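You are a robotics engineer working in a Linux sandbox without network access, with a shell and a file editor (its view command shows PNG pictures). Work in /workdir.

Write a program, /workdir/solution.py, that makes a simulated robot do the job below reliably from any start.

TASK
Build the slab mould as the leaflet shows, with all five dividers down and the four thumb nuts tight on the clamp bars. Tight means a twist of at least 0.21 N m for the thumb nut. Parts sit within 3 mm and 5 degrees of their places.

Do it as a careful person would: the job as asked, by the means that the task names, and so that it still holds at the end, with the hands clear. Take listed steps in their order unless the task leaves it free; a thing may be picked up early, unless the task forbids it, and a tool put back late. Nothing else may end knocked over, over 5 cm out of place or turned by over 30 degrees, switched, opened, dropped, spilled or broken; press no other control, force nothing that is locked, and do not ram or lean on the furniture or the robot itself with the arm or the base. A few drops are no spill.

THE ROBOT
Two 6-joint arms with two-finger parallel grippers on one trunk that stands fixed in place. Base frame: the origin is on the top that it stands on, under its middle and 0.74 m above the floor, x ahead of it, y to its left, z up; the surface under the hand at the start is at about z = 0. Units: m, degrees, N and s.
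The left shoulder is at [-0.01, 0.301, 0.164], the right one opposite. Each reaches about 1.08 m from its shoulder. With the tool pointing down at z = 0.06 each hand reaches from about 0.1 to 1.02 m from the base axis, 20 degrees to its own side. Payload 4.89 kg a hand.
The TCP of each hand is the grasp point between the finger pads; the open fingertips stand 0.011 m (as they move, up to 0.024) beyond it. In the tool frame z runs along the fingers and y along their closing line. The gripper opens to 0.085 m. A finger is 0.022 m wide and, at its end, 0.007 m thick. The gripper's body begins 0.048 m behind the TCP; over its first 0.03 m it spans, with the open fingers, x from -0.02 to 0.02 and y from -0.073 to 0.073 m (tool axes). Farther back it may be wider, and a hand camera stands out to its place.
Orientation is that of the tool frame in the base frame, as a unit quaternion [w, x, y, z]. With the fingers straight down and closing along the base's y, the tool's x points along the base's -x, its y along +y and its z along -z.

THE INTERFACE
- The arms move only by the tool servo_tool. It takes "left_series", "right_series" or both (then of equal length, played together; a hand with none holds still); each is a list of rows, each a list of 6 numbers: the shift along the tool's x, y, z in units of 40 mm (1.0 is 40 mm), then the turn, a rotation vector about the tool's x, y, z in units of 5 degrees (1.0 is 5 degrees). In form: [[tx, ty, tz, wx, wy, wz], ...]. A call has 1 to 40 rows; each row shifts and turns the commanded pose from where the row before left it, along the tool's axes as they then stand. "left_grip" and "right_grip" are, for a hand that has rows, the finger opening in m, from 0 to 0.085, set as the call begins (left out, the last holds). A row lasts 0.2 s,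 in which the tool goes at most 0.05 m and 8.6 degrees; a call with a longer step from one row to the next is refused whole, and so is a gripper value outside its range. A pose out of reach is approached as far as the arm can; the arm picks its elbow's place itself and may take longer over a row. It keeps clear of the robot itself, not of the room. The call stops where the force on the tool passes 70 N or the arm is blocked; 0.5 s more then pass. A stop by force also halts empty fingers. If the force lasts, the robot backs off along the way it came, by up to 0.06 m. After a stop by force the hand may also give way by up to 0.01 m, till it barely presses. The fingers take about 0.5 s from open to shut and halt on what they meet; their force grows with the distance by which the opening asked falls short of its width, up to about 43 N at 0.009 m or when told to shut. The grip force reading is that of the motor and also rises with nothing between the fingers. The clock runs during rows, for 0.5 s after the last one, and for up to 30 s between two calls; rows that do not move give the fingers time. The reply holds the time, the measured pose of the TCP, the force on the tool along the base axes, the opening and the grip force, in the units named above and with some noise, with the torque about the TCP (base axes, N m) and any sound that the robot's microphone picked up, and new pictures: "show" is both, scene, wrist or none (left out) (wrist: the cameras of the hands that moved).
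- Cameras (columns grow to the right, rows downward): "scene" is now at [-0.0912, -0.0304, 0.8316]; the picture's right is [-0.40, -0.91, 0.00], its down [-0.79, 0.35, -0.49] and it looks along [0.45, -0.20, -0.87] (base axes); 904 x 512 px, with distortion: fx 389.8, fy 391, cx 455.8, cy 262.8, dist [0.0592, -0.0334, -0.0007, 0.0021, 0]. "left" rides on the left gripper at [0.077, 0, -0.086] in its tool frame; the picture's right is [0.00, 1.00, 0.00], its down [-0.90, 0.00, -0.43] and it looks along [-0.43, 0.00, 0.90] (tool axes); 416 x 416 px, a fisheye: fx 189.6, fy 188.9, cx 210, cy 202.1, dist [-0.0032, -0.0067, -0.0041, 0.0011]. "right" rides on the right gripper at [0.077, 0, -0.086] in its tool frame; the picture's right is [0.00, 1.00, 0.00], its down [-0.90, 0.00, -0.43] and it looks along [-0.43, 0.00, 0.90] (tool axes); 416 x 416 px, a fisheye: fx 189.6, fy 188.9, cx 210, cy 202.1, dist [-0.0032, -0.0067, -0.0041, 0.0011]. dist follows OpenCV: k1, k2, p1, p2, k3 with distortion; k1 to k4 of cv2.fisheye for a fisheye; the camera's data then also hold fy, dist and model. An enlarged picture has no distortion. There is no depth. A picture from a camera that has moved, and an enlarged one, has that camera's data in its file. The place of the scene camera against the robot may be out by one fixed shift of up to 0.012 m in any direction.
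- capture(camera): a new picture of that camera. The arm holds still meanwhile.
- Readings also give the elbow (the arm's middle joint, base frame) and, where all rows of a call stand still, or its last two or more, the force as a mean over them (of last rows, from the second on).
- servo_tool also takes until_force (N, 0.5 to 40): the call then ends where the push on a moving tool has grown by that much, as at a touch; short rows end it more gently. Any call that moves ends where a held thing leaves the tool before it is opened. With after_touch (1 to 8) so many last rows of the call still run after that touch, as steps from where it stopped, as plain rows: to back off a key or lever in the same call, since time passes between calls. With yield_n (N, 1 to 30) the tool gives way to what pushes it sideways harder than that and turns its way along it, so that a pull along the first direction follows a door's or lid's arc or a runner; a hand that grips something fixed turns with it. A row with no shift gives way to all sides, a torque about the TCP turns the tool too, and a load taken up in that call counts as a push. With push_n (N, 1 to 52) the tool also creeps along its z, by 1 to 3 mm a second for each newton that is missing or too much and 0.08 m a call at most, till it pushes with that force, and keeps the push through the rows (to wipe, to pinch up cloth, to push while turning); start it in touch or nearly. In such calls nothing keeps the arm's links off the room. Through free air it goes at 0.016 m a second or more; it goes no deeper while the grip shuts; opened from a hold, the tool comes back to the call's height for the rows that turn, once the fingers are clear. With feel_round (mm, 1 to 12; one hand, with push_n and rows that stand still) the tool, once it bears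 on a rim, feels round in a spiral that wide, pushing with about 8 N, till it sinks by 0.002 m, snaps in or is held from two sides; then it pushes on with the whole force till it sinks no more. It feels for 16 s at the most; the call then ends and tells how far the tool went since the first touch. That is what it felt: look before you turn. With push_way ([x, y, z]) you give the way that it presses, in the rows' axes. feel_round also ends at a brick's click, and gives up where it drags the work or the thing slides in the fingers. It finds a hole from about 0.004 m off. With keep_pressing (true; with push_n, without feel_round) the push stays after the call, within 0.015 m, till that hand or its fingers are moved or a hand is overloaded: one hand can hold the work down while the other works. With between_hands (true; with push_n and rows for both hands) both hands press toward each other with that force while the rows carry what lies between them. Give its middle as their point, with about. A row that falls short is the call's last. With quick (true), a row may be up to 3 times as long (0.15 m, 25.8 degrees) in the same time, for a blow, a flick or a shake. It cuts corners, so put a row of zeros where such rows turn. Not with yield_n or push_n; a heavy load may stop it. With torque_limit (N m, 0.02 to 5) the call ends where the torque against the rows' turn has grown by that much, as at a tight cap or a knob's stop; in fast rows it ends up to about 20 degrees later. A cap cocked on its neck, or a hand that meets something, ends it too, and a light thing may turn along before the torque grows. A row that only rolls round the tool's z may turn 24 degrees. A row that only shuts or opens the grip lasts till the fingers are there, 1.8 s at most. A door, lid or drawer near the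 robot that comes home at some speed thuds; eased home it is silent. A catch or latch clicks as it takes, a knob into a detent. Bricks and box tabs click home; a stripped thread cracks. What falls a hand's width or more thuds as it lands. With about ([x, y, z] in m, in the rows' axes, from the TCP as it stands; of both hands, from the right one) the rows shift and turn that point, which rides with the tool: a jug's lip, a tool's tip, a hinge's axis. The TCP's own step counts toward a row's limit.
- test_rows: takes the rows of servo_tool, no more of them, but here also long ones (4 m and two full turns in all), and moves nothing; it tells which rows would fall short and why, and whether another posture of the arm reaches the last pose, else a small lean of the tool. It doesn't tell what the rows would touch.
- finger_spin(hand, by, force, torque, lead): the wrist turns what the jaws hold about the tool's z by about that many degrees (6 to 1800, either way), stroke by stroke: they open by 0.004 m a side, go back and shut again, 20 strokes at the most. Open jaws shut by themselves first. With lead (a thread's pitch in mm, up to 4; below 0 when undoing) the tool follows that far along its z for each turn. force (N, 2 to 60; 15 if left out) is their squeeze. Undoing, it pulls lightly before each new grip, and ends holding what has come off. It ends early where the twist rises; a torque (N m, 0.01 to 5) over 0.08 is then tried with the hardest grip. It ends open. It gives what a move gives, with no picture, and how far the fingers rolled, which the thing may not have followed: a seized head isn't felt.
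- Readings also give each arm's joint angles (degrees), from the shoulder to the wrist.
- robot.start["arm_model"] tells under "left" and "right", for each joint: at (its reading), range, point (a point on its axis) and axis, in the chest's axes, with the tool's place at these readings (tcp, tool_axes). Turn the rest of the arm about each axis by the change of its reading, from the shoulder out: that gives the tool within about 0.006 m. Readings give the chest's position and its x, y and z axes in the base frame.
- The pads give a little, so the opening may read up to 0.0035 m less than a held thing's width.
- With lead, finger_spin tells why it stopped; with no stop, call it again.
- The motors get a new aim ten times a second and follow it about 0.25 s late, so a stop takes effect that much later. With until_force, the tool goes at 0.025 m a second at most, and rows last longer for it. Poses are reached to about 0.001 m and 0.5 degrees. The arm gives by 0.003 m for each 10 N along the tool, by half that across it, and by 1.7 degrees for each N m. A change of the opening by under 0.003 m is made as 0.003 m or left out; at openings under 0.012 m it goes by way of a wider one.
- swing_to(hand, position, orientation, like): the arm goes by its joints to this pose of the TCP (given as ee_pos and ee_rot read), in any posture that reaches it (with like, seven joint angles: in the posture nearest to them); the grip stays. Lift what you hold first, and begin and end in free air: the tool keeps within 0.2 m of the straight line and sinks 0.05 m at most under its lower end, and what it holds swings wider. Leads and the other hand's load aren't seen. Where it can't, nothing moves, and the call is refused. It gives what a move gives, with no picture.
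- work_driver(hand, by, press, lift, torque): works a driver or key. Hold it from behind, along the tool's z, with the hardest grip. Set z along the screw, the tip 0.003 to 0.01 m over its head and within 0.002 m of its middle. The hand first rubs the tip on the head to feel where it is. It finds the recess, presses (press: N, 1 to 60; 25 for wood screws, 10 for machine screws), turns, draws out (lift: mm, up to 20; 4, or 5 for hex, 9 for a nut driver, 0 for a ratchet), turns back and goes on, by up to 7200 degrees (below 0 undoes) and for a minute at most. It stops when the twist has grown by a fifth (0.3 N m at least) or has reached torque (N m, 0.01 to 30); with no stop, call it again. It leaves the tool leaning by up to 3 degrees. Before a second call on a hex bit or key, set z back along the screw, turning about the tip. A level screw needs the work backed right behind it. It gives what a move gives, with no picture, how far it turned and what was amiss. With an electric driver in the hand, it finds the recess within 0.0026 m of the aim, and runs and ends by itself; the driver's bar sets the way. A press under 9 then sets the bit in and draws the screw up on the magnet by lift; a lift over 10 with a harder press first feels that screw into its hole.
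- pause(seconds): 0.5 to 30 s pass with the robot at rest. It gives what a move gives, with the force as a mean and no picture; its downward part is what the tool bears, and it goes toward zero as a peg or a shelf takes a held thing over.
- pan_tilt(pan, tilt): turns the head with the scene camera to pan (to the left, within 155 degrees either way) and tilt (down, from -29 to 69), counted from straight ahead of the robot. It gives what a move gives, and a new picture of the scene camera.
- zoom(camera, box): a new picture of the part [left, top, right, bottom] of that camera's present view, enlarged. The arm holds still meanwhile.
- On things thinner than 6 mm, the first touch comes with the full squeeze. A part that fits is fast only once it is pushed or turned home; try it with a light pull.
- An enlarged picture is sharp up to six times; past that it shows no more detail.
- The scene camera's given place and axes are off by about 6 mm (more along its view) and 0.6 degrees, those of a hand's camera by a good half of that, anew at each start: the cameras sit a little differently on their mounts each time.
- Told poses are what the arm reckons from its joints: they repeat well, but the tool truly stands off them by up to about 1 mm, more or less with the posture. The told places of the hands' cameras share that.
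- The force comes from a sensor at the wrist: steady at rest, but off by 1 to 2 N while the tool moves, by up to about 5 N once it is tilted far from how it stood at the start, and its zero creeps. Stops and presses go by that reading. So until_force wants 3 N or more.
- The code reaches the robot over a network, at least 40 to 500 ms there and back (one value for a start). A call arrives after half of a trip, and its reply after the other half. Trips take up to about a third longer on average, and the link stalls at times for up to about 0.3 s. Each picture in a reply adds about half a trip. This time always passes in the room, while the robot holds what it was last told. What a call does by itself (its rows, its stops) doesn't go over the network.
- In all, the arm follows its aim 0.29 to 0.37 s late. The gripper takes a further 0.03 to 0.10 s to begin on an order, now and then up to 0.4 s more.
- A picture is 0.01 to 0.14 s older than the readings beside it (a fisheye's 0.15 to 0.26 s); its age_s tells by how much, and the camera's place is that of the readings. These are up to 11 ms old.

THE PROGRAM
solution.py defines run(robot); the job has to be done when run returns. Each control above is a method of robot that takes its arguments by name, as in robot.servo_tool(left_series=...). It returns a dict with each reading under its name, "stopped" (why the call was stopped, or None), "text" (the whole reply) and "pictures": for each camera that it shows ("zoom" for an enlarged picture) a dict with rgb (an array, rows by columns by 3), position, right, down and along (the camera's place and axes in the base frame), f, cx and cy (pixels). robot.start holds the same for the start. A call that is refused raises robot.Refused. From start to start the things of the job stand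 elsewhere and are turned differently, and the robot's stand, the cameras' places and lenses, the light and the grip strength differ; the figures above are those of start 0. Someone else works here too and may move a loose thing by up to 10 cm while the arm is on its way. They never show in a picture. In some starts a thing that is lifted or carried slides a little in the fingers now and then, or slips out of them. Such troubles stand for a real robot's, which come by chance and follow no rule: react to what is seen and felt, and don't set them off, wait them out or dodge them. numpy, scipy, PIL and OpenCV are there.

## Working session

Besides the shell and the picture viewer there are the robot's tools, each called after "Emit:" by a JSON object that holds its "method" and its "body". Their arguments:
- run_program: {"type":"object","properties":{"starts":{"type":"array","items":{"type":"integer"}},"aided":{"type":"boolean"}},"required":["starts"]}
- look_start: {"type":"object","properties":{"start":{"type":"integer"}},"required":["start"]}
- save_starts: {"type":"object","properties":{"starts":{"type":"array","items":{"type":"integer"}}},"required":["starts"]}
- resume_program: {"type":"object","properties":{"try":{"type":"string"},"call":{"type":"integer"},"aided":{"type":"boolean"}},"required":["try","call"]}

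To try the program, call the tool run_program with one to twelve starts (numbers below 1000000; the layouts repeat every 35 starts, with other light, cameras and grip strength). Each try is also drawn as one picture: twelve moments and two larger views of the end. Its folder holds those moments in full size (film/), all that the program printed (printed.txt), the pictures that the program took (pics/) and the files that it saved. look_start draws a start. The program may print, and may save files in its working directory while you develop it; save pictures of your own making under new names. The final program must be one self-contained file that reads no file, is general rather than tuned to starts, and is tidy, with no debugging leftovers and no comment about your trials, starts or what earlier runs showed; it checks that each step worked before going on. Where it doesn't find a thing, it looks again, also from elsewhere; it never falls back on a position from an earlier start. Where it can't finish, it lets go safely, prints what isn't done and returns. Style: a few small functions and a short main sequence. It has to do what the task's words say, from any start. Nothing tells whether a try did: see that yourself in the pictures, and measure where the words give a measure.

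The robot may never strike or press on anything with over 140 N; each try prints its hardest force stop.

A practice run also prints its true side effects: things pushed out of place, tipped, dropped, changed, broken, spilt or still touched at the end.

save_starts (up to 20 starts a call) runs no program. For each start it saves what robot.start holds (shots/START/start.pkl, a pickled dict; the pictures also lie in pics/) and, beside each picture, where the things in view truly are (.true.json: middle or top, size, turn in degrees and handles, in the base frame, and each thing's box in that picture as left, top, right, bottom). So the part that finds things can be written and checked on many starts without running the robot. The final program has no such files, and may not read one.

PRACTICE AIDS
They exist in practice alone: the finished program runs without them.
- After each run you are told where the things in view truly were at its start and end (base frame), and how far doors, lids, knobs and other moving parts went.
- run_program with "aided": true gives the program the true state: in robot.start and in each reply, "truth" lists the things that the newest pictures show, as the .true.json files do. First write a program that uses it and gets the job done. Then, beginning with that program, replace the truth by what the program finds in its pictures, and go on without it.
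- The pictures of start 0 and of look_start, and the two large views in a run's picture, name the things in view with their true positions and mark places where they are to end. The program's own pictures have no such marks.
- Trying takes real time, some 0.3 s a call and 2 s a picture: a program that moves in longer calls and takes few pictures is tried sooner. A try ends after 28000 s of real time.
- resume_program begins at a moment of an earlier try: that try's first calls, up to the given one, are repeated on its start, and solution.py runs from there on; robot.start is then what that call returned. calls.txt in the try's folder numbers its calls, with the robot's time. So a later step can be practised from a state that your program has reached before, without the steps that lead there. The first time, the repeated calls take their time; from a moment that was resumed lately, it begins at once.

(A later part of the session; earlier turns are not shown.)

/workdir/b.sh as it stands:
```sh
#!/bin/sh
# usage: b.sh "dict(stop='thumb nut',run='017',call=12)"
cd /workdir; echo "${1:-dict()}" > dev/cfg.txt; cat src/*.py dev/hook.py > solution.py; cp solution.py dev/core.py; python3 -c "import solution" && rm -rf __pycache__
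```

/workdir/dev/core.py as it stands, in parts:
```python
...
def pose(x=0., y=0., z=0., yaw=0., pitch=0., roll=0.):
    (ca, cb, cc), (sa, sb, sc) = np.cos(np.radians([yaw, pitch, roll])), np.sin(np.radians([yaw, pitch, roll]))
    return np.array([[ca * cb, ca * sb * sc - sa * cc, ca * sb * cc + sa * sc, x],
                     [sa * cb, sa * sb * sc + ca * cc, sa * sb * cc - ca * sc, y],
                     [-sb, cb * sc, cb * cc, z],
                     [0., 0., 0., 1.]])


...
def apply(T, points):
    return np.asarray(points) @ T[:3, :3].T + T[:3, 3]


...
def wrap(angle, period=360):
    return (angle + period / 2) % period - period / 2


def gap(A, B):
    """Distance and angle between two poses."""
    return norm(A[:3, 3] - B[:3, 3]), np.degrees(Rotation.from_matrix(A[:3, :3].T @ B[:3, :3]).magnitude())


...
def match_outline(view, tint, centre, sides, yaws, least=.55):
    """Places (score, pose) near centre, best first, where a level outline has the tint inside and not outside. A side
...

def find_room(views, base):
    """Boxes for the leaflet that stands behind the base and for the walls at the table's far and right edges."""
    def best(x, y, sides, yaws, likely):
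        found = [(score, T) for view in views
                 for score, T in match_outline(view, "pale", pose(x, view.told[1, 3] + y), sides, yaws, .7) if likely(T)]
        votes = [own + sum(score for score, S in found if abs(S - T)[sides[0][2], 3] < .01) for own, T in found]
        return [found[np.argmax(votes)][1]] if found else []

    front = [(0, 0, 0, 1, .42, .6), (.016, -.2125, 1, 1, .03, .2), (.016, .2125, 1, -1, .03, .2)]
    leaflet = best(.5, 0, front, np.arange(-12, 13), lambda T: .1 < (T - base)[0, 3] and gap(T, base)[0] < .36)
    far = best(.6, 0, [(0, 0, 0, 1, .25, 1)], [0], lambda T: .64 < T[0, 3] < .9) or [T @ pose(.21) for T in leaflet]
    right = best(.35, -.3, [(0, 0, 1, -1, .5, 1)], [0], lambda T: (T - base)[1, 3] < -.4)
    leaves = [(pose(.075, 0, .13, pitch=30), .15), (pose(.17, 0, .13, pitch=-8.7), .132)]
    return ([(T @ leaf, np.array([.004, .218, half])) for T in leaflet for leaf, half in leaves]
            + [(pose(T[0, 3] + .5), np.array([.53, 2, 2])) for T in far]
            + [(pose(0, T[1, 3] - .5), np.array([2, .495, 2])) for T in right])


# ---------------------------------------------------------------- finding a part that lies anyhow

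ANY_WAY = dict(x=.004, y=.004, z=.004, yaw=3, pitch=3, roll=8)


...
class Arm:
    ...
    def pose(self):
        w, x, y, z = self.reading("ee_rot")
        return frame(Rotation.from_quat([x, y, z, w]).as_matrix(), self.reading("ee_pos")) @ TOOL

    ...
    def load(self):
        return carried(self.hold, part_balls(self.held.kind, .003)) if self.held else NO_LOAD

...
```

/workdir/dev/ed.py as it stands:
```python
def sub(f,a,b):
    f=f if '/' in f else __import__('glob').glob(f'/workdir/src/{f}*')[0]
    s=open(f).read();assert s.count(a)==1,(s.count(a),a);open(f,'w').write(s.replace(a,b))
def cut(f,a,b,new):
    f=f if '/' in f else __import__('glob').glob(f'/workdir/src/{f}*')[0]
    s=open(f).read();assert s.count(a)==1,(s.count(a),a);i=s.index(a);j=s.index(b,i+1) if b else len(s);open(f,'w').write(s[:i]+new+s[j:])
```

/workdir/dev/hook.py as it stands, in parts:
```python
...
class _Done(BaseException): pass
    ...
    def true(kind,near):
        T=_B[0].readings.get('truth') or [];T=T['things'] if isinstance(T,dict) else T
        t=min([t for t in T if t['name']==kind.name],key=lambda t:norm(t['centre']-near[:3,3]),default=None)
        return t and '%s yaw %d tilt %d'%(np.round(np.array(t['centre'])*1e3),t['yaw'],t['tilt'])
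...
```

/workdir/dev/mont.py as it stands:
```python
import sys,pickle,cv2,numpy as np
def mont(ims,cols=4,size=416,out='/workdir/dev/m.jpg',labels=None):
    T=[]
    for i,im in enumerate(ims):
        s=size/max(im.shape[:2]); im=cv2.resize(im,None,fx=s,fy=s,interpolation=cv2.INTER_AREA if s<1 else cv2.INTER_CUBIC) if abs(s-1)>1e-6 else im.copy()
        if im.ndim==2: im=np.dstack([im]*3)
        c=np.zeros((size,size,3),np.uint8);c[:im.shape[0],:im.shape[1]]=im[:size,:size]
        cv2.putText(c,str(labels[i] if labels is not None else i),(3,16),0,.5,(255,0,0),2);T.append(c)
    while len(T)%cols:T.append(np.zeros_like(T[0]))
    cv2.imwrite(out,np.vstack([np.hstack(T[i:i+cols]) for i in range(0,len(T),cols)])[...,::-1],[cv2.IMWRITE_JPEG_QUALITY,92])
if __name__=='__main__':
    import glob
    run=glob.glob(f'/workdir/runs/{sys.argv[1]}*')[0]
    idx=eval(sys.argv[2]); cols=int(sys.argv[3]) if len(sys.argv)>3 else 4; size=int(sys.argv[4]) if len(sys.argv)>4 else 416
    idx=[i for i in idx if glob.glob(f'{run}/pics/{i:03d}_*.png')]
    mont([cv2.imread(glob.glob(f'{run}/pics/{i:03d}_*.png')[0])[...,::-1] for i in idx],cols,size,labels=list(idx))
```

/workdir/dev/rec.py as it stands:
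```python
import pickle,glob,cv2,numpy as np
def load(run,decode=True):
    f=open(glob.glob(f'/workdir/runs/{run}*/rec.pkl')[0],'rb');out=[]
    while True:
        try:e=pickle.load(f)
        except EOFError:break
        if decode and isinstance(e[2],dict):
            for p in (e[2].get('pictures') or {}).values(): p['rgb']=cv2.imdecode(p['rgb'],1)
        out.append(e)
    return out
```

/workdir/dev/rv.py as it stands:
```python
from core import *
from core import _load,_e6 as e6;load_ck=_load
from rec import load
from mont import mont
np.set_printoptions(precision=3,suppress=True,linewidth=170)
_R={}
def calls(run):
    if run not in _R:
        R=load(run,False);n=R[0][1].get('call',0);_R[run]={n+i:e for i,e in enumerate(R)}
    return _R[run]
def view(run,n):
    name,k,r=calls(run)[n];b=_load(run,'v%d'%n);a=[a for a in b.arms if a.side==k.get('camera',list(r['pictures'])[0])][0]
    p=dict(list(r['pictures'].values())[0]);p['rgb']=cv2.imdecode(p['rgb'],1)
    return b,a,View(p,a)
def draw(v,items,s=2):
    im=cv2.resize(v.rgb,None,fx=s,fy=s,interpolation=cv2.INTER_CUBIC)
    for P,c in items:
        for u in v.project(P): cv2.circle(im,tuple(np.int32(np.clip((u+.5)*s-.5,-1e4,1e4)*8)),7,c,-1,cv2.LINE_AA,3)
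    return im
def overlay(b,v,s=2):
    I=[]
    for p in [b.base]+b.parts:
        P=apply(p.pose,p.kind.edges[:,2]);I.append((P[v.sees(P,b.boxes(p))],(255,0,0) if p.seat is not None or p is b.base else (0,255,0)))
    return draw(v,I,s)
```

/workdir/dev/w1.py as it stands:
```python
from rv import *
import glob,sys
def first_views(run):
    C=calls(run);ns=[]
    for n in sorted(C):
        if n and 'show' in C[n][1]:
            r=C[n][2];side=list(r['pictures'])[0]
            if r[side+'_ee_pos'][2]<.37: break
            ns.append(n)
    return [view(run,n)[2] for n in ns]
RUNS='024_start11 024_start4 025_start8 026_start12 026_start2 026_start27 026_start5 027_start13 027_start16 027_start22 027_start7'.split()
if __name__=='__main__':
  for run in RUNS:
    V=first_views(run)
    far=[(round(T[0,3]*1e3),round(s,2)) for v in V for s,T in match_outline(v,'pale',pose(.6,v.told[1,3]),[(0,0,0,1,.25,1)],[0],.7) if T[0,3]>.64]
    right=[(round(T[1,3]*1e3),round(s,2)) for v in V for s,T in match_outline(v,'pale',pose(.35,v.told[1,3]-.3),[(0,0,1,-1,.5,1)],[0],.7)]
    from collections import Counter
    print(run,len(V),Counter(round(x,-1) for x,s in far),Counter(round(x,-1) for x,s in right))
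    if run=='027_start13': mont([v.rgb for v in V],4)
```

```bash
cd /workdir/dev; cat > t1.py <<'E'
from rv import *
C=calls('034_start20')
for n in (931,935,937,961,965,967,1425,1427,1436):
    r=C[n][2]
    T=r['truth'];T=T['things'] if isinstance(T,dict) else T
    if n==931: print(T[0])
    b=[t for t in T if 'base' in t['name']]
    print(n,[ (t['name'],t['centre'],t['yaw']) for t in b])
    if not b: continue
    B=pose(*b[0]['centre'][:2],0,b[0]['yaw'])
    for t in T:
        if t['name'] in('end board','side board','long divider'):
            print('  ',t['name'],np.round(apply(inv(B),t['centre'])*1e3,1),wrap(t['yaw']-b[0]['yaw']),t['tilt'])
ims=[]
for n in (931,937,961,967):
    b,a,v=view('034_start20',n);ims.append(overlay(b,v))
mont(ims,2,800)
E
python3 t1.py
```

```text
{'name': 'slab mould base', 'centre': [0.21, -0.179, 0.046], 'size': [0.3, 0.232, 0.092], 'yaw': -31.0, 'tilt': 0, 'foot_top_z': [0.0, 0.092]}
931 [('slab mould base', [0.21, -0.179, 0.046], -31.0)]
   side board [  0.4 -97.8  41. ] 0.0 0
   end board [122.6  -2.2  41. ] 91.0 0
   side board [-0.9 98.6 41. ] -180.0 0
   end board [-122.4   -0.1   41. ] -89.0 0
   long divider [ 214.9 -313.    28. ] 26.0 0
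   long divider [  0.8  12.2 129. ] 1.0 0
935 [('slab mould base', [0.21, -0.179, 0.046], -31.0)]
   side board [  0.4 -97.8  41. ] 0.0 0
   end board [122.6  -2.2  41. ] 91.0 0
   side board [-0.9 98.6 41. ] -180.0 0
   end board [-122.4   -0.1   41. ] -89.0 0
   long divider [ 214.9 -313.    28. ] 26.0 0
   long divider [  0.4 -27.8  94. ] 0.0 0
937 [('slab mould base', [0.21, -0.179, 0.046], -31.0)]
   side board [  0.4 -97.8  41. ] 0.0 0
   end board [122.6  -2.2  41. ] 91.0 1
   side board [-0.9 98.6 41. ] -180.0 0
   end board [-122.4   -0.1   41. ] -89.0 0
   long divider [ 214.9 -313.    28. ] 26.0 0
   long divider [  0.4 -27.8  85. ] 0.0 2
961 [('slab mould base', [0.21, -0.179, 0.046], -31.0)]
   side board [ -1.  -97.4  41. ] 0.0 0
   end board [121.4   1.8  41. ] 90.0 0
   side board [-0.9 98.6 41. ] -180.0 0
   end board [-123.     0.8   41. ] -90.0 0
   long divider [ 214.9 -313.    28. ] 26.0 0
   long divider [  0.5 -12.5 130. ] 0.0 0
965 [('slab mould base', [0.21, -0.179, 0.046], -31.0)]
   side board [ -1.  -97.4  41. ] 0.0 0
   end board [121.4   1.8  41. ] 90.0 0
   side board [-0.9 98.6 41. ] -180.0 0
   end board [-123.     0.8   41. ] -90.0 0
   long divider [ 214.9 -313.    28. ] 26.0 0
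   long divider [-0.4 27.8 94. ] 0.0 0
967 [('slab mould base', [0.21, -0.179, 0.046], -31.0)]
   side board [ -1.  -97.4  41. ] 0.0 0
   end board [121.4   1.8  41. ] 90.0 0
   side board [-0.9 98.6 41. ] -180.0 0
   end board [-123.     0.8   41. ] -90.0 0
   long divider [ 214.9 -313.    28. ] 26.0 0
   long divider [ 0.5 28.3 85. ] 0.0 2
1425 [('slab mould base', [0.21, -0.179, 0.046], -31.0)]
   side board [ -1.  -97.4  41. ] 0.0 0
   end board [122.8   1.4  41. ] 90.0 0
   side board [-0.4 97.8 41. ] -180.0 0
   end board [-124.3    1.1   41. ] -90.0 0
   long divider [ 223.5 -307.9   28. ] 26.0 0
   long divider [-1.7 28.1 86. ] 0.0 1
1427 [('slab mould base', [0.21, -0.179, 0.046], -31.0)]
   side board [ -0.1 -96.9  41. ] 0.0 0
   end board [123.3   0.6  41. ] 90.0 0
   side board [-0.4 97.8 41. ] -180.0 0
   end board [-123.8    0.3   41. ] -90.0 1
   long divider [ 223.5 -307.9   28. ] 26.0 0
   long divider [-2.2 29.  80. ] 0.0 2
1436 [('slab mould base', [0.21, -0.179, 0.046], -31.0)]
   side board [ -0.5 -98.3  41. ] 0.0 0
   end board [122.1  -1.3  41. ] 90.0 0
   side board [-0.4 97.8 41. ] -180.0 0
   end board [-124.2   -1.1   41. ] -90.0 0
   long divider [ 223.5 -307.9   28. ] 26.0 0
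   long divider [-2.6 27.6 38. ] 0.0 0
```

View /workdir/dev/m.jpg

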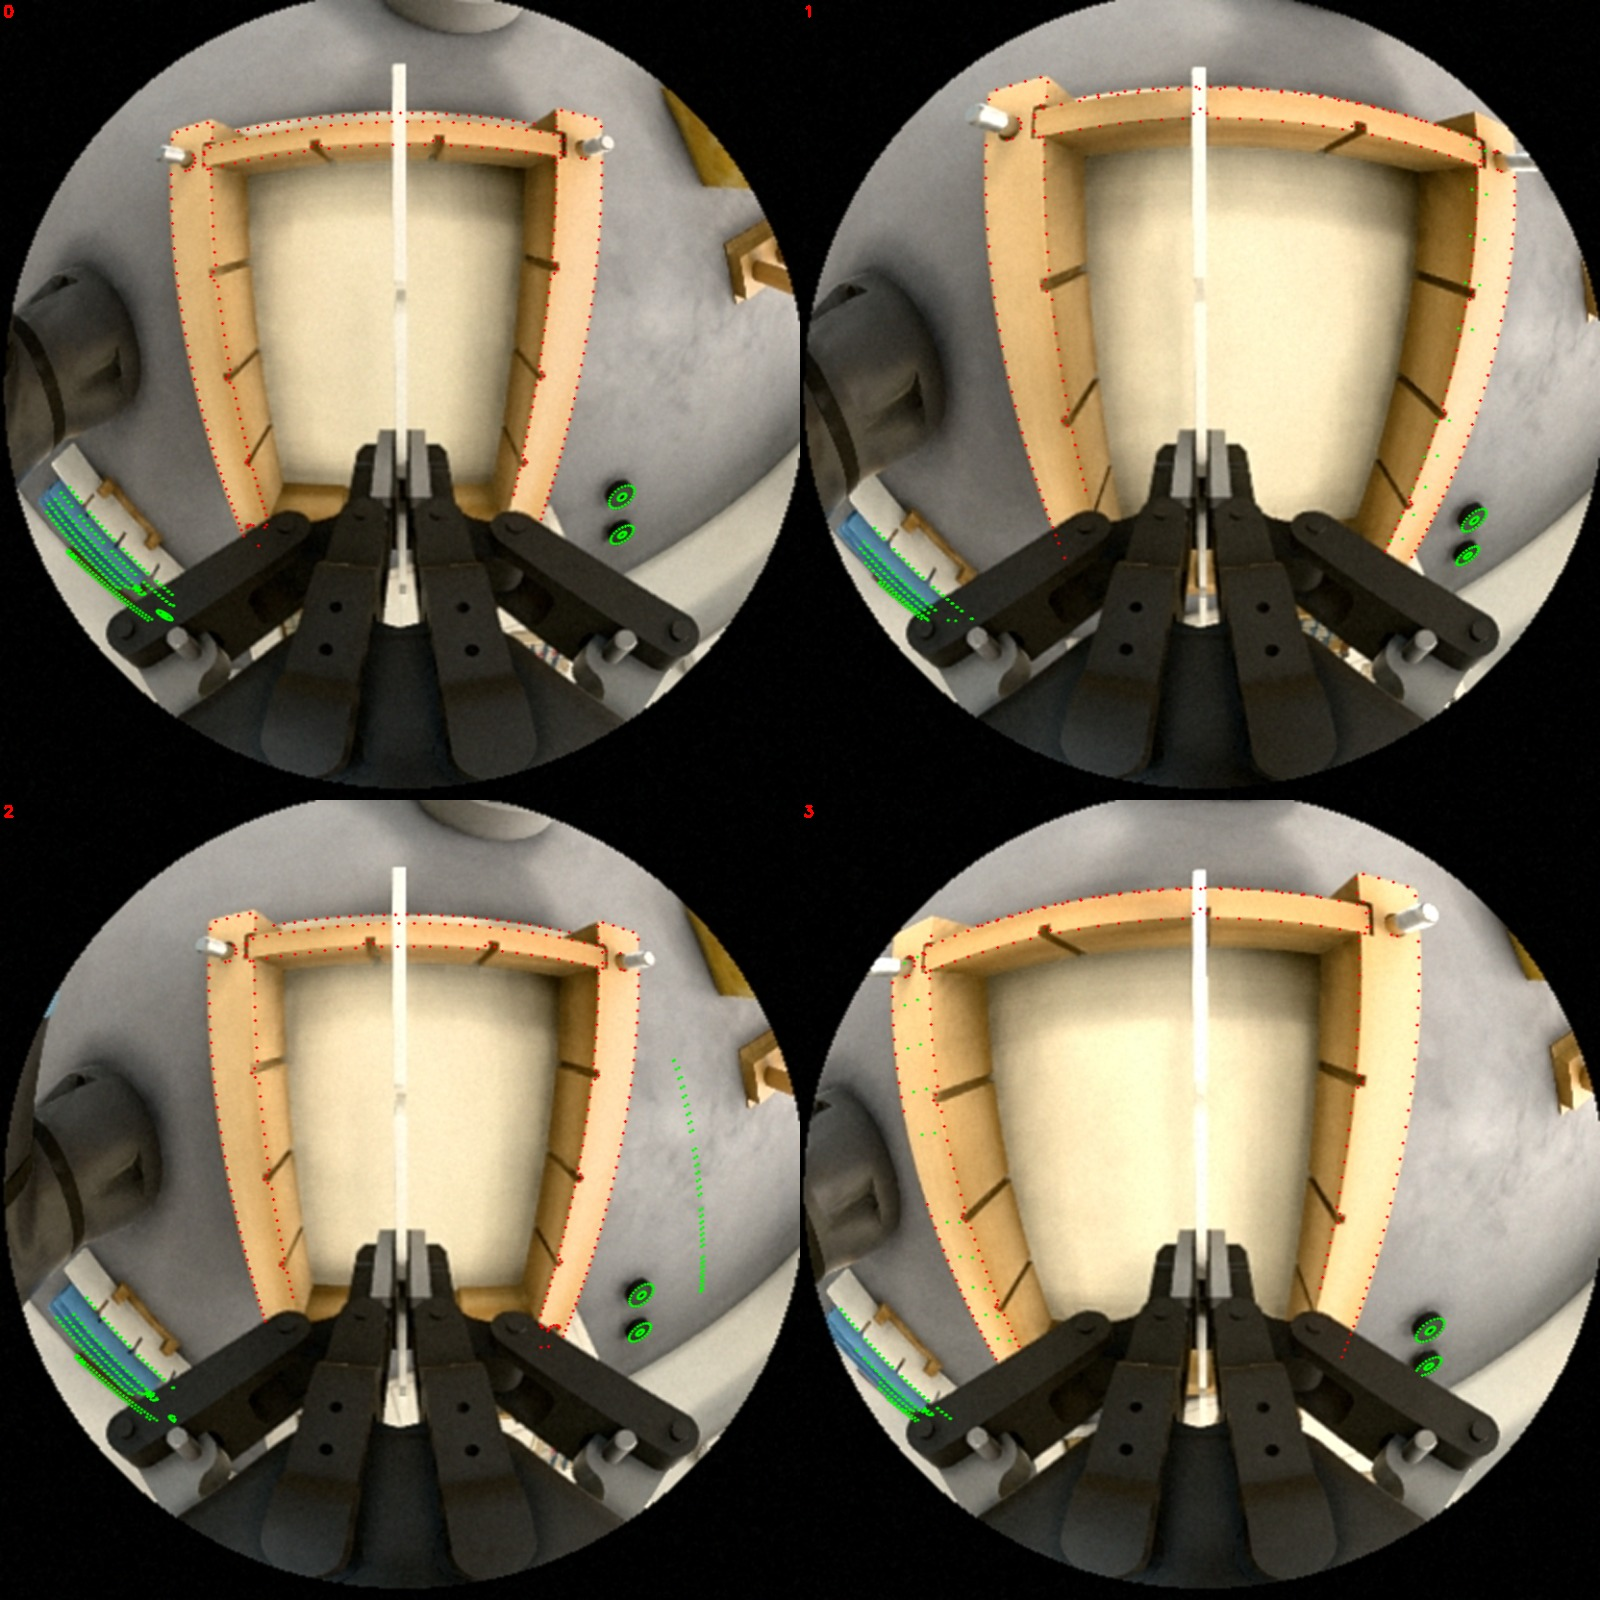

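```bash
cd /workdir/dev; cat > t1.py <<'E'
from rv import *
C=calls('034_start20')
for n in (240,244,245,257,937,938,939,940,941,942,967,968,969,970,971,972):
    r=C[n][2]
    T=r.get('truth') or [];T=T['things'] if isinstance(T,dict) else T
    b=[t for t in T if 'base' in t['name']]
    if not b: continue
    B=pose(*b[0]['centre'][:2],0,b[0]['yaw'])
    print(n,*['%s%s y%d t%d'%(t['name'][0],np.round(apply(inv(B),t['centre'])*1e3,1),wrap(t['yaw']-b[0]['yaw'],90),t['tilt']) for t in T if t['name'] in('end board','long divider') and norm(apply(inv(B),t['centre'])[:2])<.2])
E
python3 t1.py; cd ../runs; python3 - <<'E'
import glob,re,collections
S=collections.defaultdict(list)
for f in sorted(glob.glob('02[3-7]*/o.txt')+glob.glob('034*/o.txt')):
    cur=None
    for l in open(f):
        m=re.match(r'> build_in plan.*(left|right) (\w+)',l)
        if m: cur=[0];S[m[2]].append(cur)
        if cur is not None and (re.match(r'\s+# \d+ t\d+ [LR] 30 +\[[-\d. ]+ (\d?\d|1[0-4]\d)\.\d \|',l)): cur[0]+=1
for k,v in S.items(): print(k,len(v),collections.Counter(c[0] for c in v))
E
```

```text
240 e[123.    0.7  41. ] y1 t0 e[-121.7    0.7   41. ] y1 t0
244 e[123.    0.7  41. ] y1 t0 e[-121.7    0.7   41. ] y1 t0
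245 e[123.    0.7  41. ] y1 t0 e[-121.7    0.7   41. ] y1 t0
257 e[122.6  -2.2  41. ] y1 t0 e[-122.4   -0.1   41. ] y1 t0
937 e[122.6  -2.2  41. ] y1 t1 e[-122.4   -0.1   41. ] y1 t0 l[  0.4 -27.8  85. ] y0 t2
938 e[122.6  -2.2  41. ] y1 t0 e[-123.     0.8   41. ] y0 t0 l[ -1.  -27.4  81. ] y0 t4
939 e[122.6  -2.2  41. ] y1 t0 e[-123.     0.8   41. ] y0 t0 l[ -1.  -27.4  81. ] y0 t4
940 e[121.4   1.8  41. ] y0 t0 e[-124.9    2.    41. ] y0 t0 l[ -3.2 -27.6  76. ] y0 t4
941 e[121.4   1.8  41. ] y0 t0 e[-124.9    2.    41. ] y0 t0 l[ -3.2 -27.6  76. ] y0 t4
942 e[121.4   1.8  41. ] y0 t0 e[-123.     0.8   41. ] y0 t0 l[ -4.1 -28.1 147. ] y0 t4
967 e[121.4   1.8  41. ] y0 t0 e[-123.     0.8   41. ] y0 t0 l[ 0.5 28.3 85. ] y0 t2
968 e[124.2   1.1  41. ] y0 t2 e[-123.     0.8   41. ] y0 t0 l[-1.7 28.1 81. ] y0 t3
969 e[124.2   1.1  41. ] y0 t2 e[-123.     0.8   41. ] y0 t0 l[-1.7 28.1 81. ] y0 t3
970 e[122.8   1.4  41. ] y0 t0 e[-124.3    1.1   41. ] y0 t1 l[-3.1 28.5 77. ] y0 t5
971 e[122.8   1.4  41. ] y0 t0 e[-124.3    1.1   41. ] y0 t1 l[-3.1 28.5 77. ] y0 t5
972 e[122.8   1.4  41. ] y0 t0 e[-124.3    1.1   41. ] y0 t0 l[ -4.8  27.4 146. ] y0 t5
clamp 13 Counter({0: 11, 1: 1, 2: 1})
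thumb 16 Counter({0: 16})
side 33 Counter({0: 32, 1: 1})
end 31 Counter({0: 31})
long 35 Counter({0: 31, 2: 2, 1: 2})
cross 20 Counter({0: 20})
```

```bash
cd /workdir/dev; cat > t2.py <<'E'
from rv import *
import glob,json
seen={}
for d in sorted(glob.glob('/workdir/shots/*'),key=lambda d:int(d.split('/')[-1])):
    s=int(d.split('/')[-1]);D={}
    if s>34: continue
    for f in glob.glob(d+'/**/*.true.json',recursive=True):
        T=json.load(open(f));T=T['things'] if isinstance(T,dict) else T
        for t in T: D[t['name'],tuple(t['centre'])]=t
    print(s,*['%s(%d,%d,%d|%d)'%(t['name'][-6:],*np.array(t['centre'])*1e3,t['yaw']) for t in D.values() if 'leaf' in t['name'] or 'mould base' in t['name']])
    for t in D.values(): seen.setdefault(t['name'],[]).append((t['size'],t['centre']))
for k,v in seen.items(): c=np.array([x[1] for x in v]);print(k,len(v),v[0][0],c.min(0),c.max(0))
ims=[]
for n in (391,393,395,399,411,462):
    try: b,a,v=view('034_start32',n);ims.append(v.rgb)
    except Exception as e: print(n,e)
mont(ims,3,416)
E
python3 t2.py
```

```text
0 d base(321,-245,46|-82)
1 d base(303,-258,46|0)
2 d base(306,-48,46|-86)
3 d base(268,-13,46|-90)
4 d base(290,-397,46|-8)
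5 d base(264,-279,46|-90)
6 d base(300,-175,46|168)
7 d base(315,-152,46|-93)
8 d base(313,-433,46|-88)
9 d base(328,-359,46|-90)
10 d base(319,-456,46|-90)
11 d base(298,-68,46|8)
12 d base(224,-83,46|2)
13 d base(284,-59,46|-91)
14 d base(291,-177,46|-175)
15 d base(264,-157,46|19)
16 d base(343,-338,46|-179)
17 d base(312,-42,46|-83)
18 d base(339,-459,46|-87)
19 d base(329,-60,46|-91)
20 d base(251,-358,46|-88)
21 d base(283,-174,46|-11)
22 d base(310,-61,46|-5)
23 d base(333,-304,46|-87)
24 d base(265,-128,46|-14)
25 d base(289,-64,46|-92)
26 d base(259,-466,46|-92)
27 d base(365,-348,46|-91)
28 d base(248,-56,46|179)
29 d base(293,-24,46|1)
30 d base(256,-48,46|25)
31 d base(280,-243,46|176)
32 d base(286,-451,46|-6)
33 d base(306,-49,46|-96)
34 d base(279,-280,46|174)
slab mould base 35 [0.3, 0.232, 0.092] [ 0.224 -0.466  0.046] [ 0.365 -0.013  0.046]
side board 70 [0.286, 0.026, 0.05] [ 0.115 -0.257  0.025] [0.541 0.27  0.025]
end board 70 [0.176, 0.012, 0.05] [ 0.134 -0.145  0.025] [0.4   0.364 0.025]
clamp bar 70 [0.226, 0.024, 0.012] [ 0.146 -0.927  0.006] [ 0.607 -0.4    0.006]
long divider 70 [0.24, 0.003, 0.044] [ 0.195 -0.692  0.028] [ 0.385 -0.207  0.028]
cross divider 105 [0.174, 0.003, 0.044] [ 0.181 -0.791  0.028] [ 0.366 -0.273  0.028]
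thumb nut 139 [0.03, 0.03, 0.017] [ 0.16  -0.893  0.009] [0.66  0.459 0.009]
corner post 1 [0.02, 0.02, 0.126] [0.4   0.04  0.069] [0.4   0.04  0.069]
```

View /workdir/dev/m.jpg

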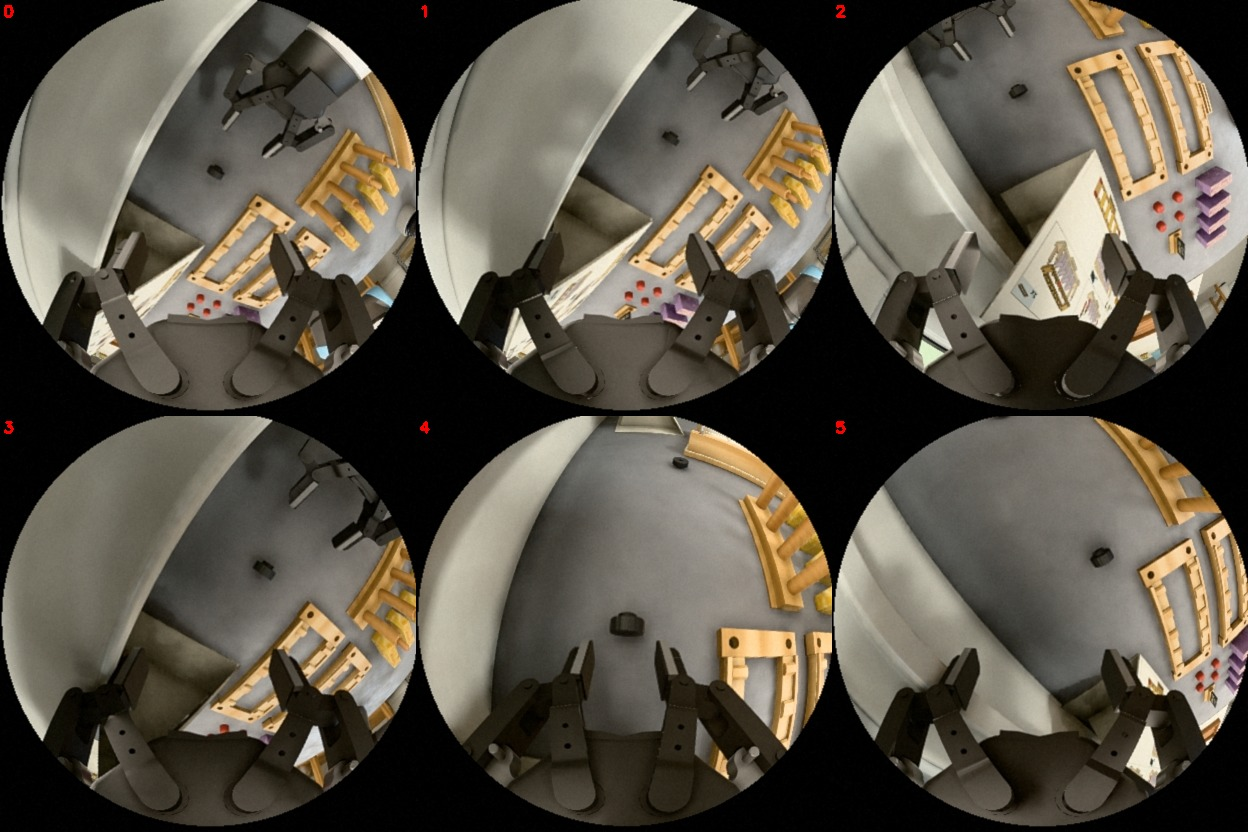

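```bash
cd /workdir/dev; cat w2.py | head -40; cat > t2.py <<'E'
from rv import *
import glob,json
for s in range(35):
    D={}
    for f in glob.glob(f'/workdir/shots/{s}/**/*.true.json',recursive=True):
        T=json.load(open(f));T=T['things'] if isinstance(T,dict) else T
        for t in T: D[t['name'],tuple(t['centre'])]=t
    b=[t for t in D.values() if 'base' in t['name']][0]
    print(s,b['centre'][:2],*['%s(%d,%d)'%(t['name'][:3],*np.array(t['centre'][:2])*1e3) for t in D.values() if t['centre'][0]>.58],'ymax-base %.2f'%(max(t['centre'][1] for t in D.values())-b['centre'][1]))
E
python3 t2.py; grep -h "  room" ../runs/0[23]*/o.txt | cut -c1-170 | sort -u
```

```text
from w1 import *
for run in RUNS:
    V=first_views(run);b=load_ck(run,[l.split()[4] for l in open(f'/workdir/runs/{run}/o.txt') if l.startswith('=====')][0].join(['c','']))
    print(run,*[e6(T) for T,_ in find_room(V,b.base.pose)][::1])
b=load_ck('032_start13','v428');b.clutter=load_ck('027_start13','c31').clutter
p=Part(NUT_ON_SIDE,pose(.52,-.464,-.001,-175));b.lost=[p]
for a in b.arms:
    for g in grips(b,a,p,holds(p.kind)): print(a.side,'%.1f'%g.cost,e6(p.pose@g.hand))
print(b.clutter[tuple(np.round((p.pose[:3,3]+[0,0,.01]-GRID_CORNER)/VOXEL).astype(int))],len(b.bumps))
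for q in b.parts: print(q.kind.name,e6(q.pose))
0 [0.321, -0.245] thu(604,158) thu(636,-641) ymax-base 0.40
1 [0.303, -0.258] thu(657,-38) ymax-base 0.36
2 [0.306, -0.048] cla(607,-454) ymax-base 0.39
3 [0.268, -0.013] ymax-base 0.47
4 [0.29, -0.397] thu(587,-733) ymax-base 0.38
5 [0.264, -0.279] thu(613,-609) ymax-base 0.37
6 [0.3, -0.175] thu(599,152) thu(657,-400) ymax-base 0.44
7 [0.315, -0.152] ymax-base 0.41
8 [0.313, -0.433] ymax-base 0.43
9 [0.328, -0.359] thu(586,-700) ymax-base 0.45
10 [0.319, -0.456] thu(594,-789) ymax-base 0.40
11 [0.298, -0.068] ymax-base 0.41
12 [0.224, -0.083] thu(634,-410) ymax-base 0.46
13 [0.284, -0.059] thu(607,-371) ymax-base 0.43
14 [0.291, -0.177] ymax-base 0.38
15 [0.264, -0.157] ymax-base 0.41
16 [0.343, -0.338] thu(607,-690) ymax-base 0.36
17 [0.312, -0.042] thu(612,252) thu(633,-304) ymax-base 0.37
18 [0.339, -0.459] thu(619,-204) ymax-base 0.43
19 [0.329, -0.06] thu(607,-459) thu(592,-359) ymax-base 0.42
20 [0.251, -0.358] ymax-base 0.41
21 [0.283, -0.174] thu(604,-404) ymax-base 0.44
22 [0.31, -0.061] thu(642,-369) ymax-base 0.44
23 [0.333, -0.304] thu(635,-686) ymax-base 0.39
24 [0.265, -0.128] thu(620,158) thu(582,248) ymax-base 0.39
25 [0.289, -0.064] thu(581,373) thu(637,-370) ymax-base 0.44
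26 [0.259, -0.466] thu(585,-806) ymax-base 0.40
27 [0.365, -0.348] ymax-base 0.42
28 [0.248, -0.056] ymax-base 0.37
29 [0.293, -0.024] ymax-base 0.36
30 [0.256, -0.048] ymax-base 0.44
31 [0.28, -0.243] thu(660,-536) ymax-base 0.49
32 [0.286, -0.451] ymax-base 0.49
33 [0.306, -0.049] thu(588,338) thu(642,-307) thu(588,-323) ymax-base 0.39
34 [0.279, -0.28] ymax-base 0.40
  room [500.0 -338.3 130.0 | 1.0 30.0 0.0] [595.0 -336.6 130.0 | 1.0 -8.7 -0.0] [1144.0 0.0 0.0 | 0.0 0.0 0.0] [0.0 -1390.3 0.0 | 0.0 0.0 0.0]
  room [545.0 -331.0 130.0 | 2.0 30.0 -0.0] [640.0 -327.7 130.0 | 2.0 -8.7 0.0] [1194.0 0.0 0.0 | 0.0 0.0 0.0] [0.0 -1339.2 0.0 | 0.0 0.0 0.0]
  room [545.0 -331.1 130.0 | 2.0 30.0 -0.0] [640.0 -327.8 130.0 | 2.0 -8.7 0.0] [1194.0 0.0 0.0 | 0.0 0.0 0.0] [0.0 -1340.8 0.0 | 0.0 0.0 0.0]
  room [564.4 -79.6 130.0 | 1.0 30.0 0.0] [659.4 -77.9 130.0 | 1.0 -8.7 -0.0] [1520.0 0.0 0.0 | 0.0 0.0 0.0] [0.0 -1094.5 0.0 | 0.0 0.0 0.0]
  room [564.4 -79.7 130.0 | 1.0 30.0 0.0] [659.4 -78.0 130.0 | 1.0 -8.7 -0.0] [1520.0 0.0 0.0 | 0.0 0.0 0.0] [0.0 -1094.4 0.0 | 0.0 0.0 0.0]
  room [567.6 -505.3 130.0 | 3.0 30.0 0.0] [662.5 -500.3 130.0 | 3.0 -8.7 0.0] [1240.0 0.0 0.0 | 0.0 0.0 0.0] [0.0 -1489.5 0.0 | 0.0 0.0 0.0]
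  room [583.4 -59.0 130.0 | -1.0 30.0 -0.0] [678.4 -60.7 130.0 | -1.0 -8.7 0.0] [1240.0 0.0 0.0 | 0.0 0.0 0.0] [0.0 -1094.5 0.0 | 0.0 0.0 0.0]
  room [583.4 -59.5 130.0 | -1.0 30.0 -0.0] [678.4 -61.2 130.0 | -1.0 -8.7 0.0] [1240.0 0.0 0.0 | 0.0 0.0 0.0] [0.0 -1094.5 0.0 | 0.0 0.0 0.0]
  room [585.4 -59.6 130.0 | -1.0 30.0 -0.0] [680.4 -61.3 130.0 | -1.0 -8.7 0.0] [1240.0 0.0 0.0 | 0.0 0.0 0.0] [0.0 -1092.7 0.0 | 0.0 0.0 0.0]
  room [587.9 -53.6 130.0 | 1.0 30.0 0.0] [682.9 -52.0 130.0 | 1.0 -8.7 -0.0] [1240.0 0.0 0.0 | 0.0 0.0 0.0] [0.0 -1093.2 0.0 | 0.0 0.0 0.0]
  room [591.0 -348.6 130.0 | 0.0 30.0 0.0] [686.0 -348.6 130.0 | 0.0 -8.7 0.0] [1242.0 0.0 0.0 | 0.0 0.0 0.0] [0.0 -1391.7 0.0 | 0.0 0.0 0.0]
  room [591.0 -53.8 130.0 | 0.0 30.0 0.0] [686.0 -53.8 130.0 | 0.0 -8.7 0.0] [1240.0 0.0 0.0 | 0.0 0.0 0.0] [0.0 -1093.1 0.0 | 0.0 0.0 0.0]
  room [591.0 -54.3 130.0 | 0.0 30.0 0.0] [686.0 -54.3 130.0 | 0.0 -8.7 0.0] [1240.0 0.0 0.0 | 0.0 0.0 0.0] [0.0 -1093.6 0.0 | 0.0 0.0 0.0]
  room [591.4 -101.3 130.0 | 1.0 30.0 0.0] [686.4 -99.7 130.0 | 1.0 -8.7 -0.0] [1242.0 0.0 0.0 | 0.0 0.0 0.0] [0.0 -1192.7 0.0 | 0.0 0.0 0.0]
  room [595.5 -100.4 130.0 | -2.0 30.0 0.0] [690.5 -103.7 130.0 | -2.0 -8.7 0.0] [1240.0 0.0 0.0 | 0.0 0.0 0.0] [0.0 -1094.0 0.0 | 0.0 0.0 0.0]
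  room [595.6 -399.4 130.0 | 2.0 30.0 -0.0] [690.6 -396.1 130.0 | 2.0 -8.7 0.0] [1242.0 0.0 0.0 | 0.0 0.0 0.0] [0.0 -1390.2 0.0 | 0.0 0.0 0.0]
  room [596.1 -403.6 130.0 | 3.0 30.0 0.0] [691.0 -398.6 130.0 | 3.0 -8.7 0.0] [1242.0 0.0 0.0 | 0.0 0.0 0.0] [0.0 -1440.7 0.0 | 0.0 0.0 0.0]
  room [597.4 -59.2 130.0 | -1.0 30.0 -0.0] [692.4 -60.9 130.0 | -1.0 -8.7 0.0] [1240.0 0.0 0.0 | 0.0 0.0 0.0] [0.0 -1094.7 0.0 | 0.0 0.0 0.0]
  room [599.5 -502.4 130.0 | -2.0 30.0 0.0] [694.4 -505.7 130.0 | -2.0 -8.7 0.0] [1244.0 0.0 0.0 | 0.0 0.0 0.0] [0.0 -1487.7 0.0 | 0.0 0.0 0.0]
```

```bash
cd /workdir/dev; grep -h "  room" ../runs/034_start32/o.txt | cut -c1-170; cat > t2.py <<'E'
from rv import *
C=calls('034_start32')
ims=[]
N=[n for n in range(1,14) if C[n][1].get('show')]
for n in [N[0],N[3],N[5],395,399,462]:
    b,a,v=view('034_start32',n)
    y=np.arange(-1,1,.02)
    I=[(np.c_[0*y+.74,y,0*y],(255,0,0)),(np.c_[0*y+.68,y,0*y+.16],(0,0,255)),(np.array([(.68,yy,.16) for yy in (-.4,-.2,0,.2,.4)]),(255,255,0))]
    ims.append(draw(v,I))
mont(ims,3,620)
E
python3 t2.py
```

```text
  room [567.6 -505.3 130.0 | 3.0 30.0 0.0] [662.5 -500.3 130.0 | 3.0 -8.7 0.0] [1240.0 0.0 0.0 | 0.0 0.0 0.0] [0.0 -1489.5 0.0 | 0.0 0.0 0.0]
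  room [567.6 -505.3 130.0 | 3.0 30.0 0.0] [662.5 -500.3 130.0 | 3.0 -8.7 0.0] [1240.0 0.0 0.0 | 0.0 0.0 0.0] [0.0 -1489.5 0.0 | 0.0 0.0 0.0]
```

View /workdir/dev/m.jpg

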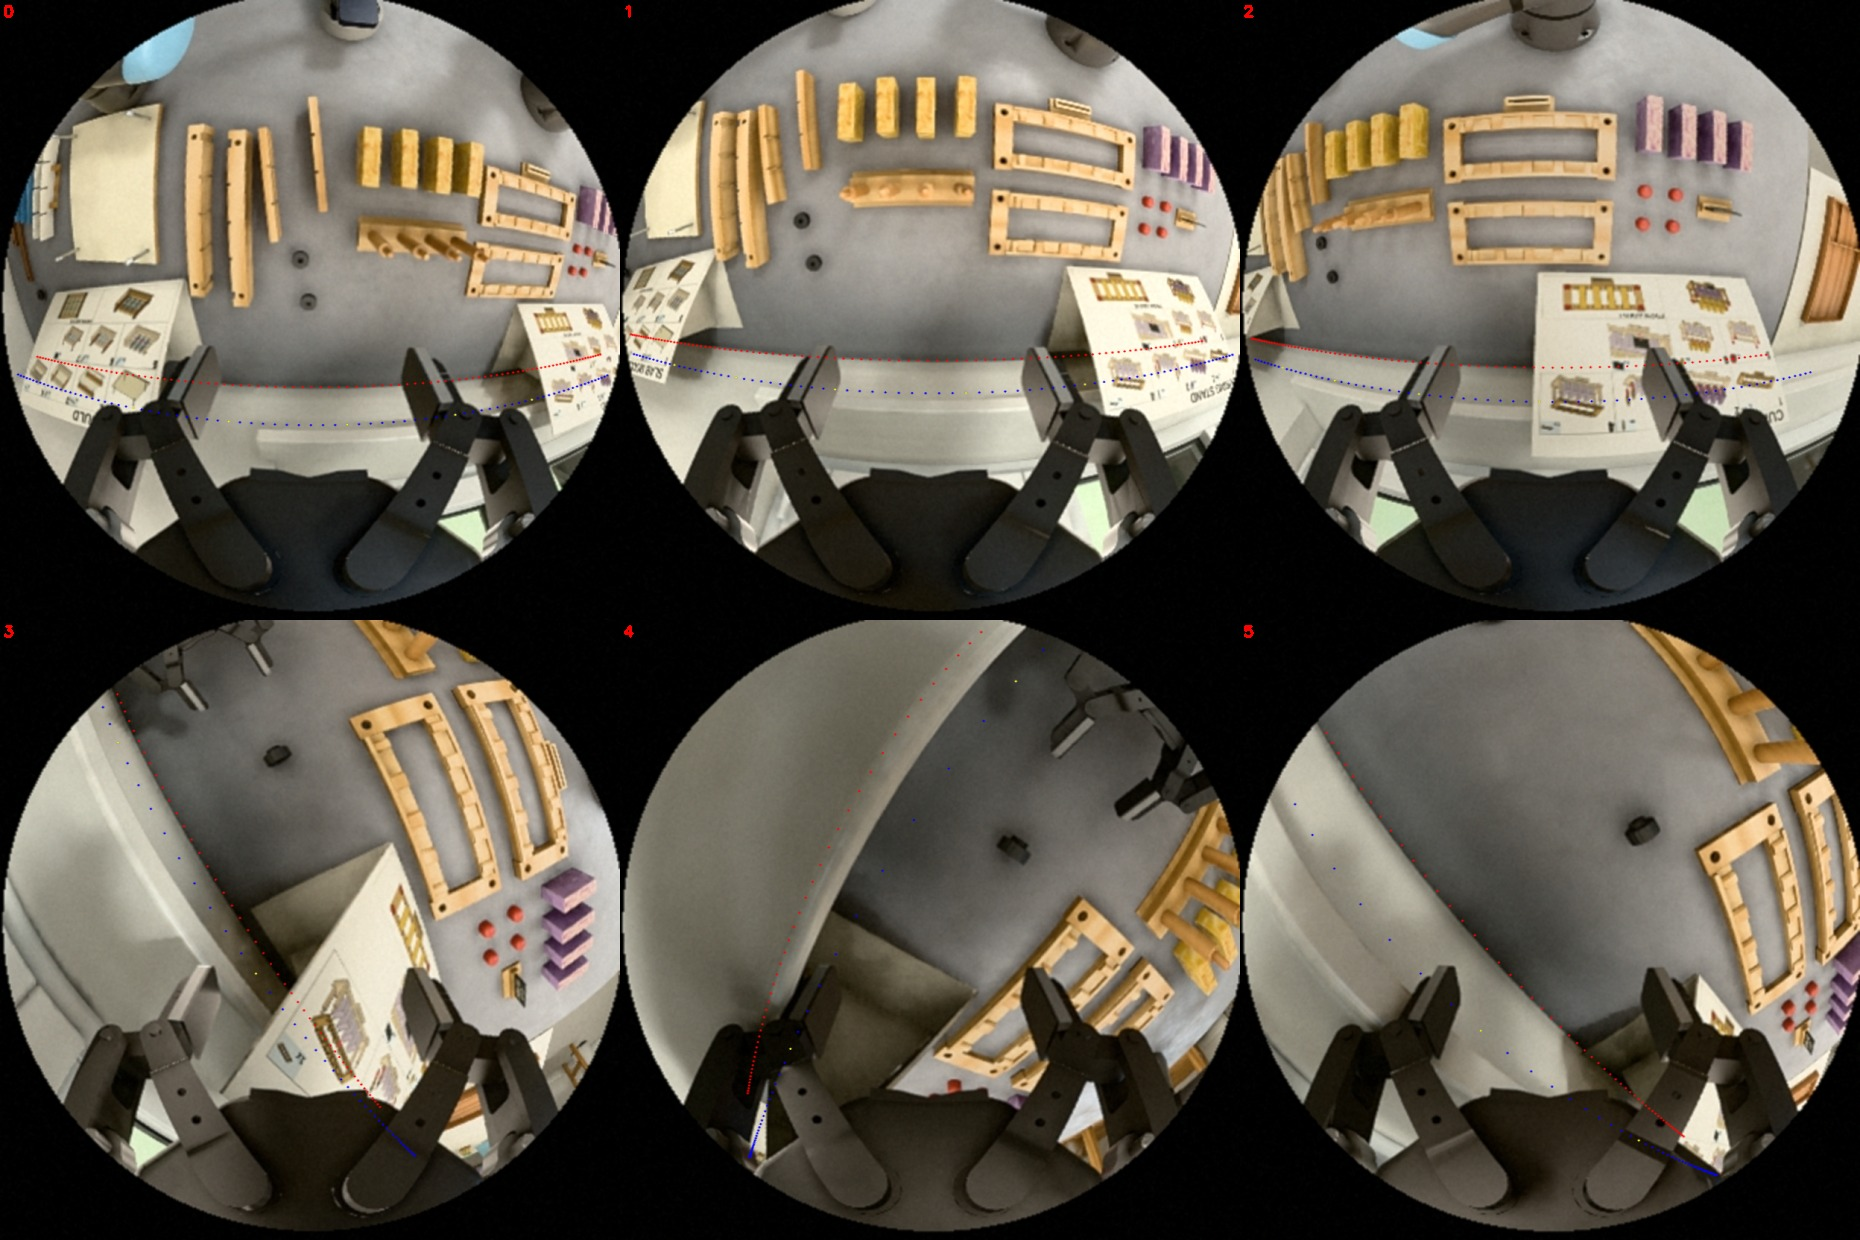

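```bash
cd /workdir/dev; cp -r ../src ../src_bak1; cat > e1.py <<'E'
from ed import *
cut('25','def find_room',None,'''def find_room(views, base):
    """Boxes for the leaflets that stand like tents at the back, the far wall with its window sill and the right wall."""
    def best(x, y, sides, yaws, *tests):
        found = [match for view in views for match in match_outline(view, "pale", pose(x, view.told[1, 3] + y), sides, yaws, .7)]
        for likely in tests:
            kept = [(score, T) for score, T in found if likely(T)]
            votes = [own + sum(score for score, S in kept if abs(S - T)[sides[0][2], 3] < .01) for own, T in kept]
            yield from [kept[np.argmax(votes)][1]] if kept else []

    front = [(0, 0, 0, 1, .42, .6), (.016, -.2125, 1, 1, .03, .2), (.016, .2125, 1, -1, .03, .2)]
    leaflets = [*best(.5, 0, front, np.arange(-12, 13), lambda T: .1 < (T - base)[0, 3] and gap(T, base)[0] < .36,
                      lambda T: .1 < (T - base)[0, 3] < .33 and (T - base)[1, 3] > .8)]
    far = [*best(.6, 0, [(0, 0, 0, 1, .25, 1)], [0], lambda T: .62 < T[0, 3] < .9)] or [T @ pose(.21) for T in leaflets[:1]]
    right = best(.35, -.3, [(0, 0, 1, -1, .5, 1)], [0], lambda T: (T - base)[1, 3] < -.4)
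    leaves = [(pose(.075, 0, .13, pitch=30), .15), (pose(.17, 0, .13, pitch=-8.7), .132)]
    return ([(T @ leaf, np.array([.004, .218, half])) for T in leaflets for leaf, half in leaves]
            + [(pose(T[0, 3] + .5), np.array([.52, 2, 2])) for T in far]
            + [(pose(T[0, 3], base[1, 3] + 1.2, .178), np.array([.055, 1, .025])) for T in far]
            + [(pose(0, T[1, 3] - .5), np.array([2, .495, 2])) for T in right])


''')
E
python3 e1.py; cat w1.py | head -30; cd ..; ./b.sh; cd dev; cat > w3.py <<'E'
from w1 import *
for run in RUNS+['034_start20','034_start32']:
    V=first_views(run);b=load_ck(run,[l.split()[4] for l in open(f'/workdir/runs/{run}/o.txt') if l.startswith('=====')][1].join(['c','']))
    print(run,(b.base.pose[:2,3]*1e3).round(),*[(T[:2,3]*1e3).round() for T,_ in find_room(V,b.base.pose)])
E
time python3 w3.py
```

```text
from rv import *
import glob,sys
def first_views(run):
    C=calls(run);ns=[]
    for n in sorted(C):
        if n and 'show' in C[n][1]:
            r=C[n][2];side=list(r['pictures'])[0]
            if r[side+'_ee_pos'][2]<.37: break
            ns.append(n)
    return [view(run,n)[2] for n in ns]
RUNS='024_start11 024_start4 025_start8 026_start12 026_start2 026_start27 026_start5 027_start13 027_start16 027_start22 027_start7'.split()
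if __name__=='__main__':
  for run in RUNS:
    V=first_views(run)
    far=[(round(T[0,3]*1e3),round(s,2)) for v in V for s,T in match_outline(v,'pale',pose(.6,v.told[1,3]),[(0,0,0,1,.25,1)],[0],.7) if T[0,3]>.64]
    right=[(round(T[1,3]*1e3),round(s,2)) for v in V for s,T in match_outline(v,'pale',pose(.35,v.told[1,3]-.3),[(0,0,1,-1,.5,1)],[0],.7)]
    from collections import Counter
    print(run,len(V),Counter(round(x,-1) for x,s in far),Counter(round(x,-1) for x,s in right))
    if run=='027_start13': mont([v.rgb for v in V],4)
024_start11 [298. -68.] [600. -65.] [695. -68.] [1248.    0.] [ 748. 1132.] [    0. -1091.]
024_start4 [ 290. -398.] [ 598. -406.] [ 693. -403.] [605. 657.] [700. 657.] [1246.    0.] [746. 802.] [    0. -1435.]
025_start8 [ 313. -434.] [ 593. -506.] [ 687. -511.] [607. 610.] [702. 610.] [1250.    0.] [750. 766.] [    0. -1484.]
026_start12 [225. -84.] [585. -61.] [680. -63.] [1242.    0.] [ 742. 1116.] [    0. -1094.]
026_start2 [306. -48.] [589. -50.] [684. -50.] [1240.    0.] [ 740. 1152.] [    0. -1091.]
026_start27 [ 365. -349.] [ 589. -353.] [ 684. -353.] [597. 708.] [692. 708.] [1236.    0.] [736. 851.] [    0. -1396.]
026_start5 [ 263. -279.] [ 542. -336.] [ 637. -334.] [551. 758.] [646. 758.] [1190.    0.] [690. 921.] [    0. -1341.]Traceback (most recent call last):
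  File "/workdir/dev/w3.py", line 3, in <module>
    V=first_views(run);b=load_ck(run,[l.split()[4] for l in open(f'/workdir/runs/{run}/o.txt') if l.startswith('=====')][1].join(['c','']))
                                     ~~~~~~~~~~~~~~~~~~~~~~~~~~~~~~~~~~~~~~~~~~~~~~~~~~~~~~~~~~~~~~~~~~~~~~~~~~~~~~~~~~~^^^
IndexError: list index out of range

real	0m9.492s
user	0m11.154s
sys	0m1.678s
```

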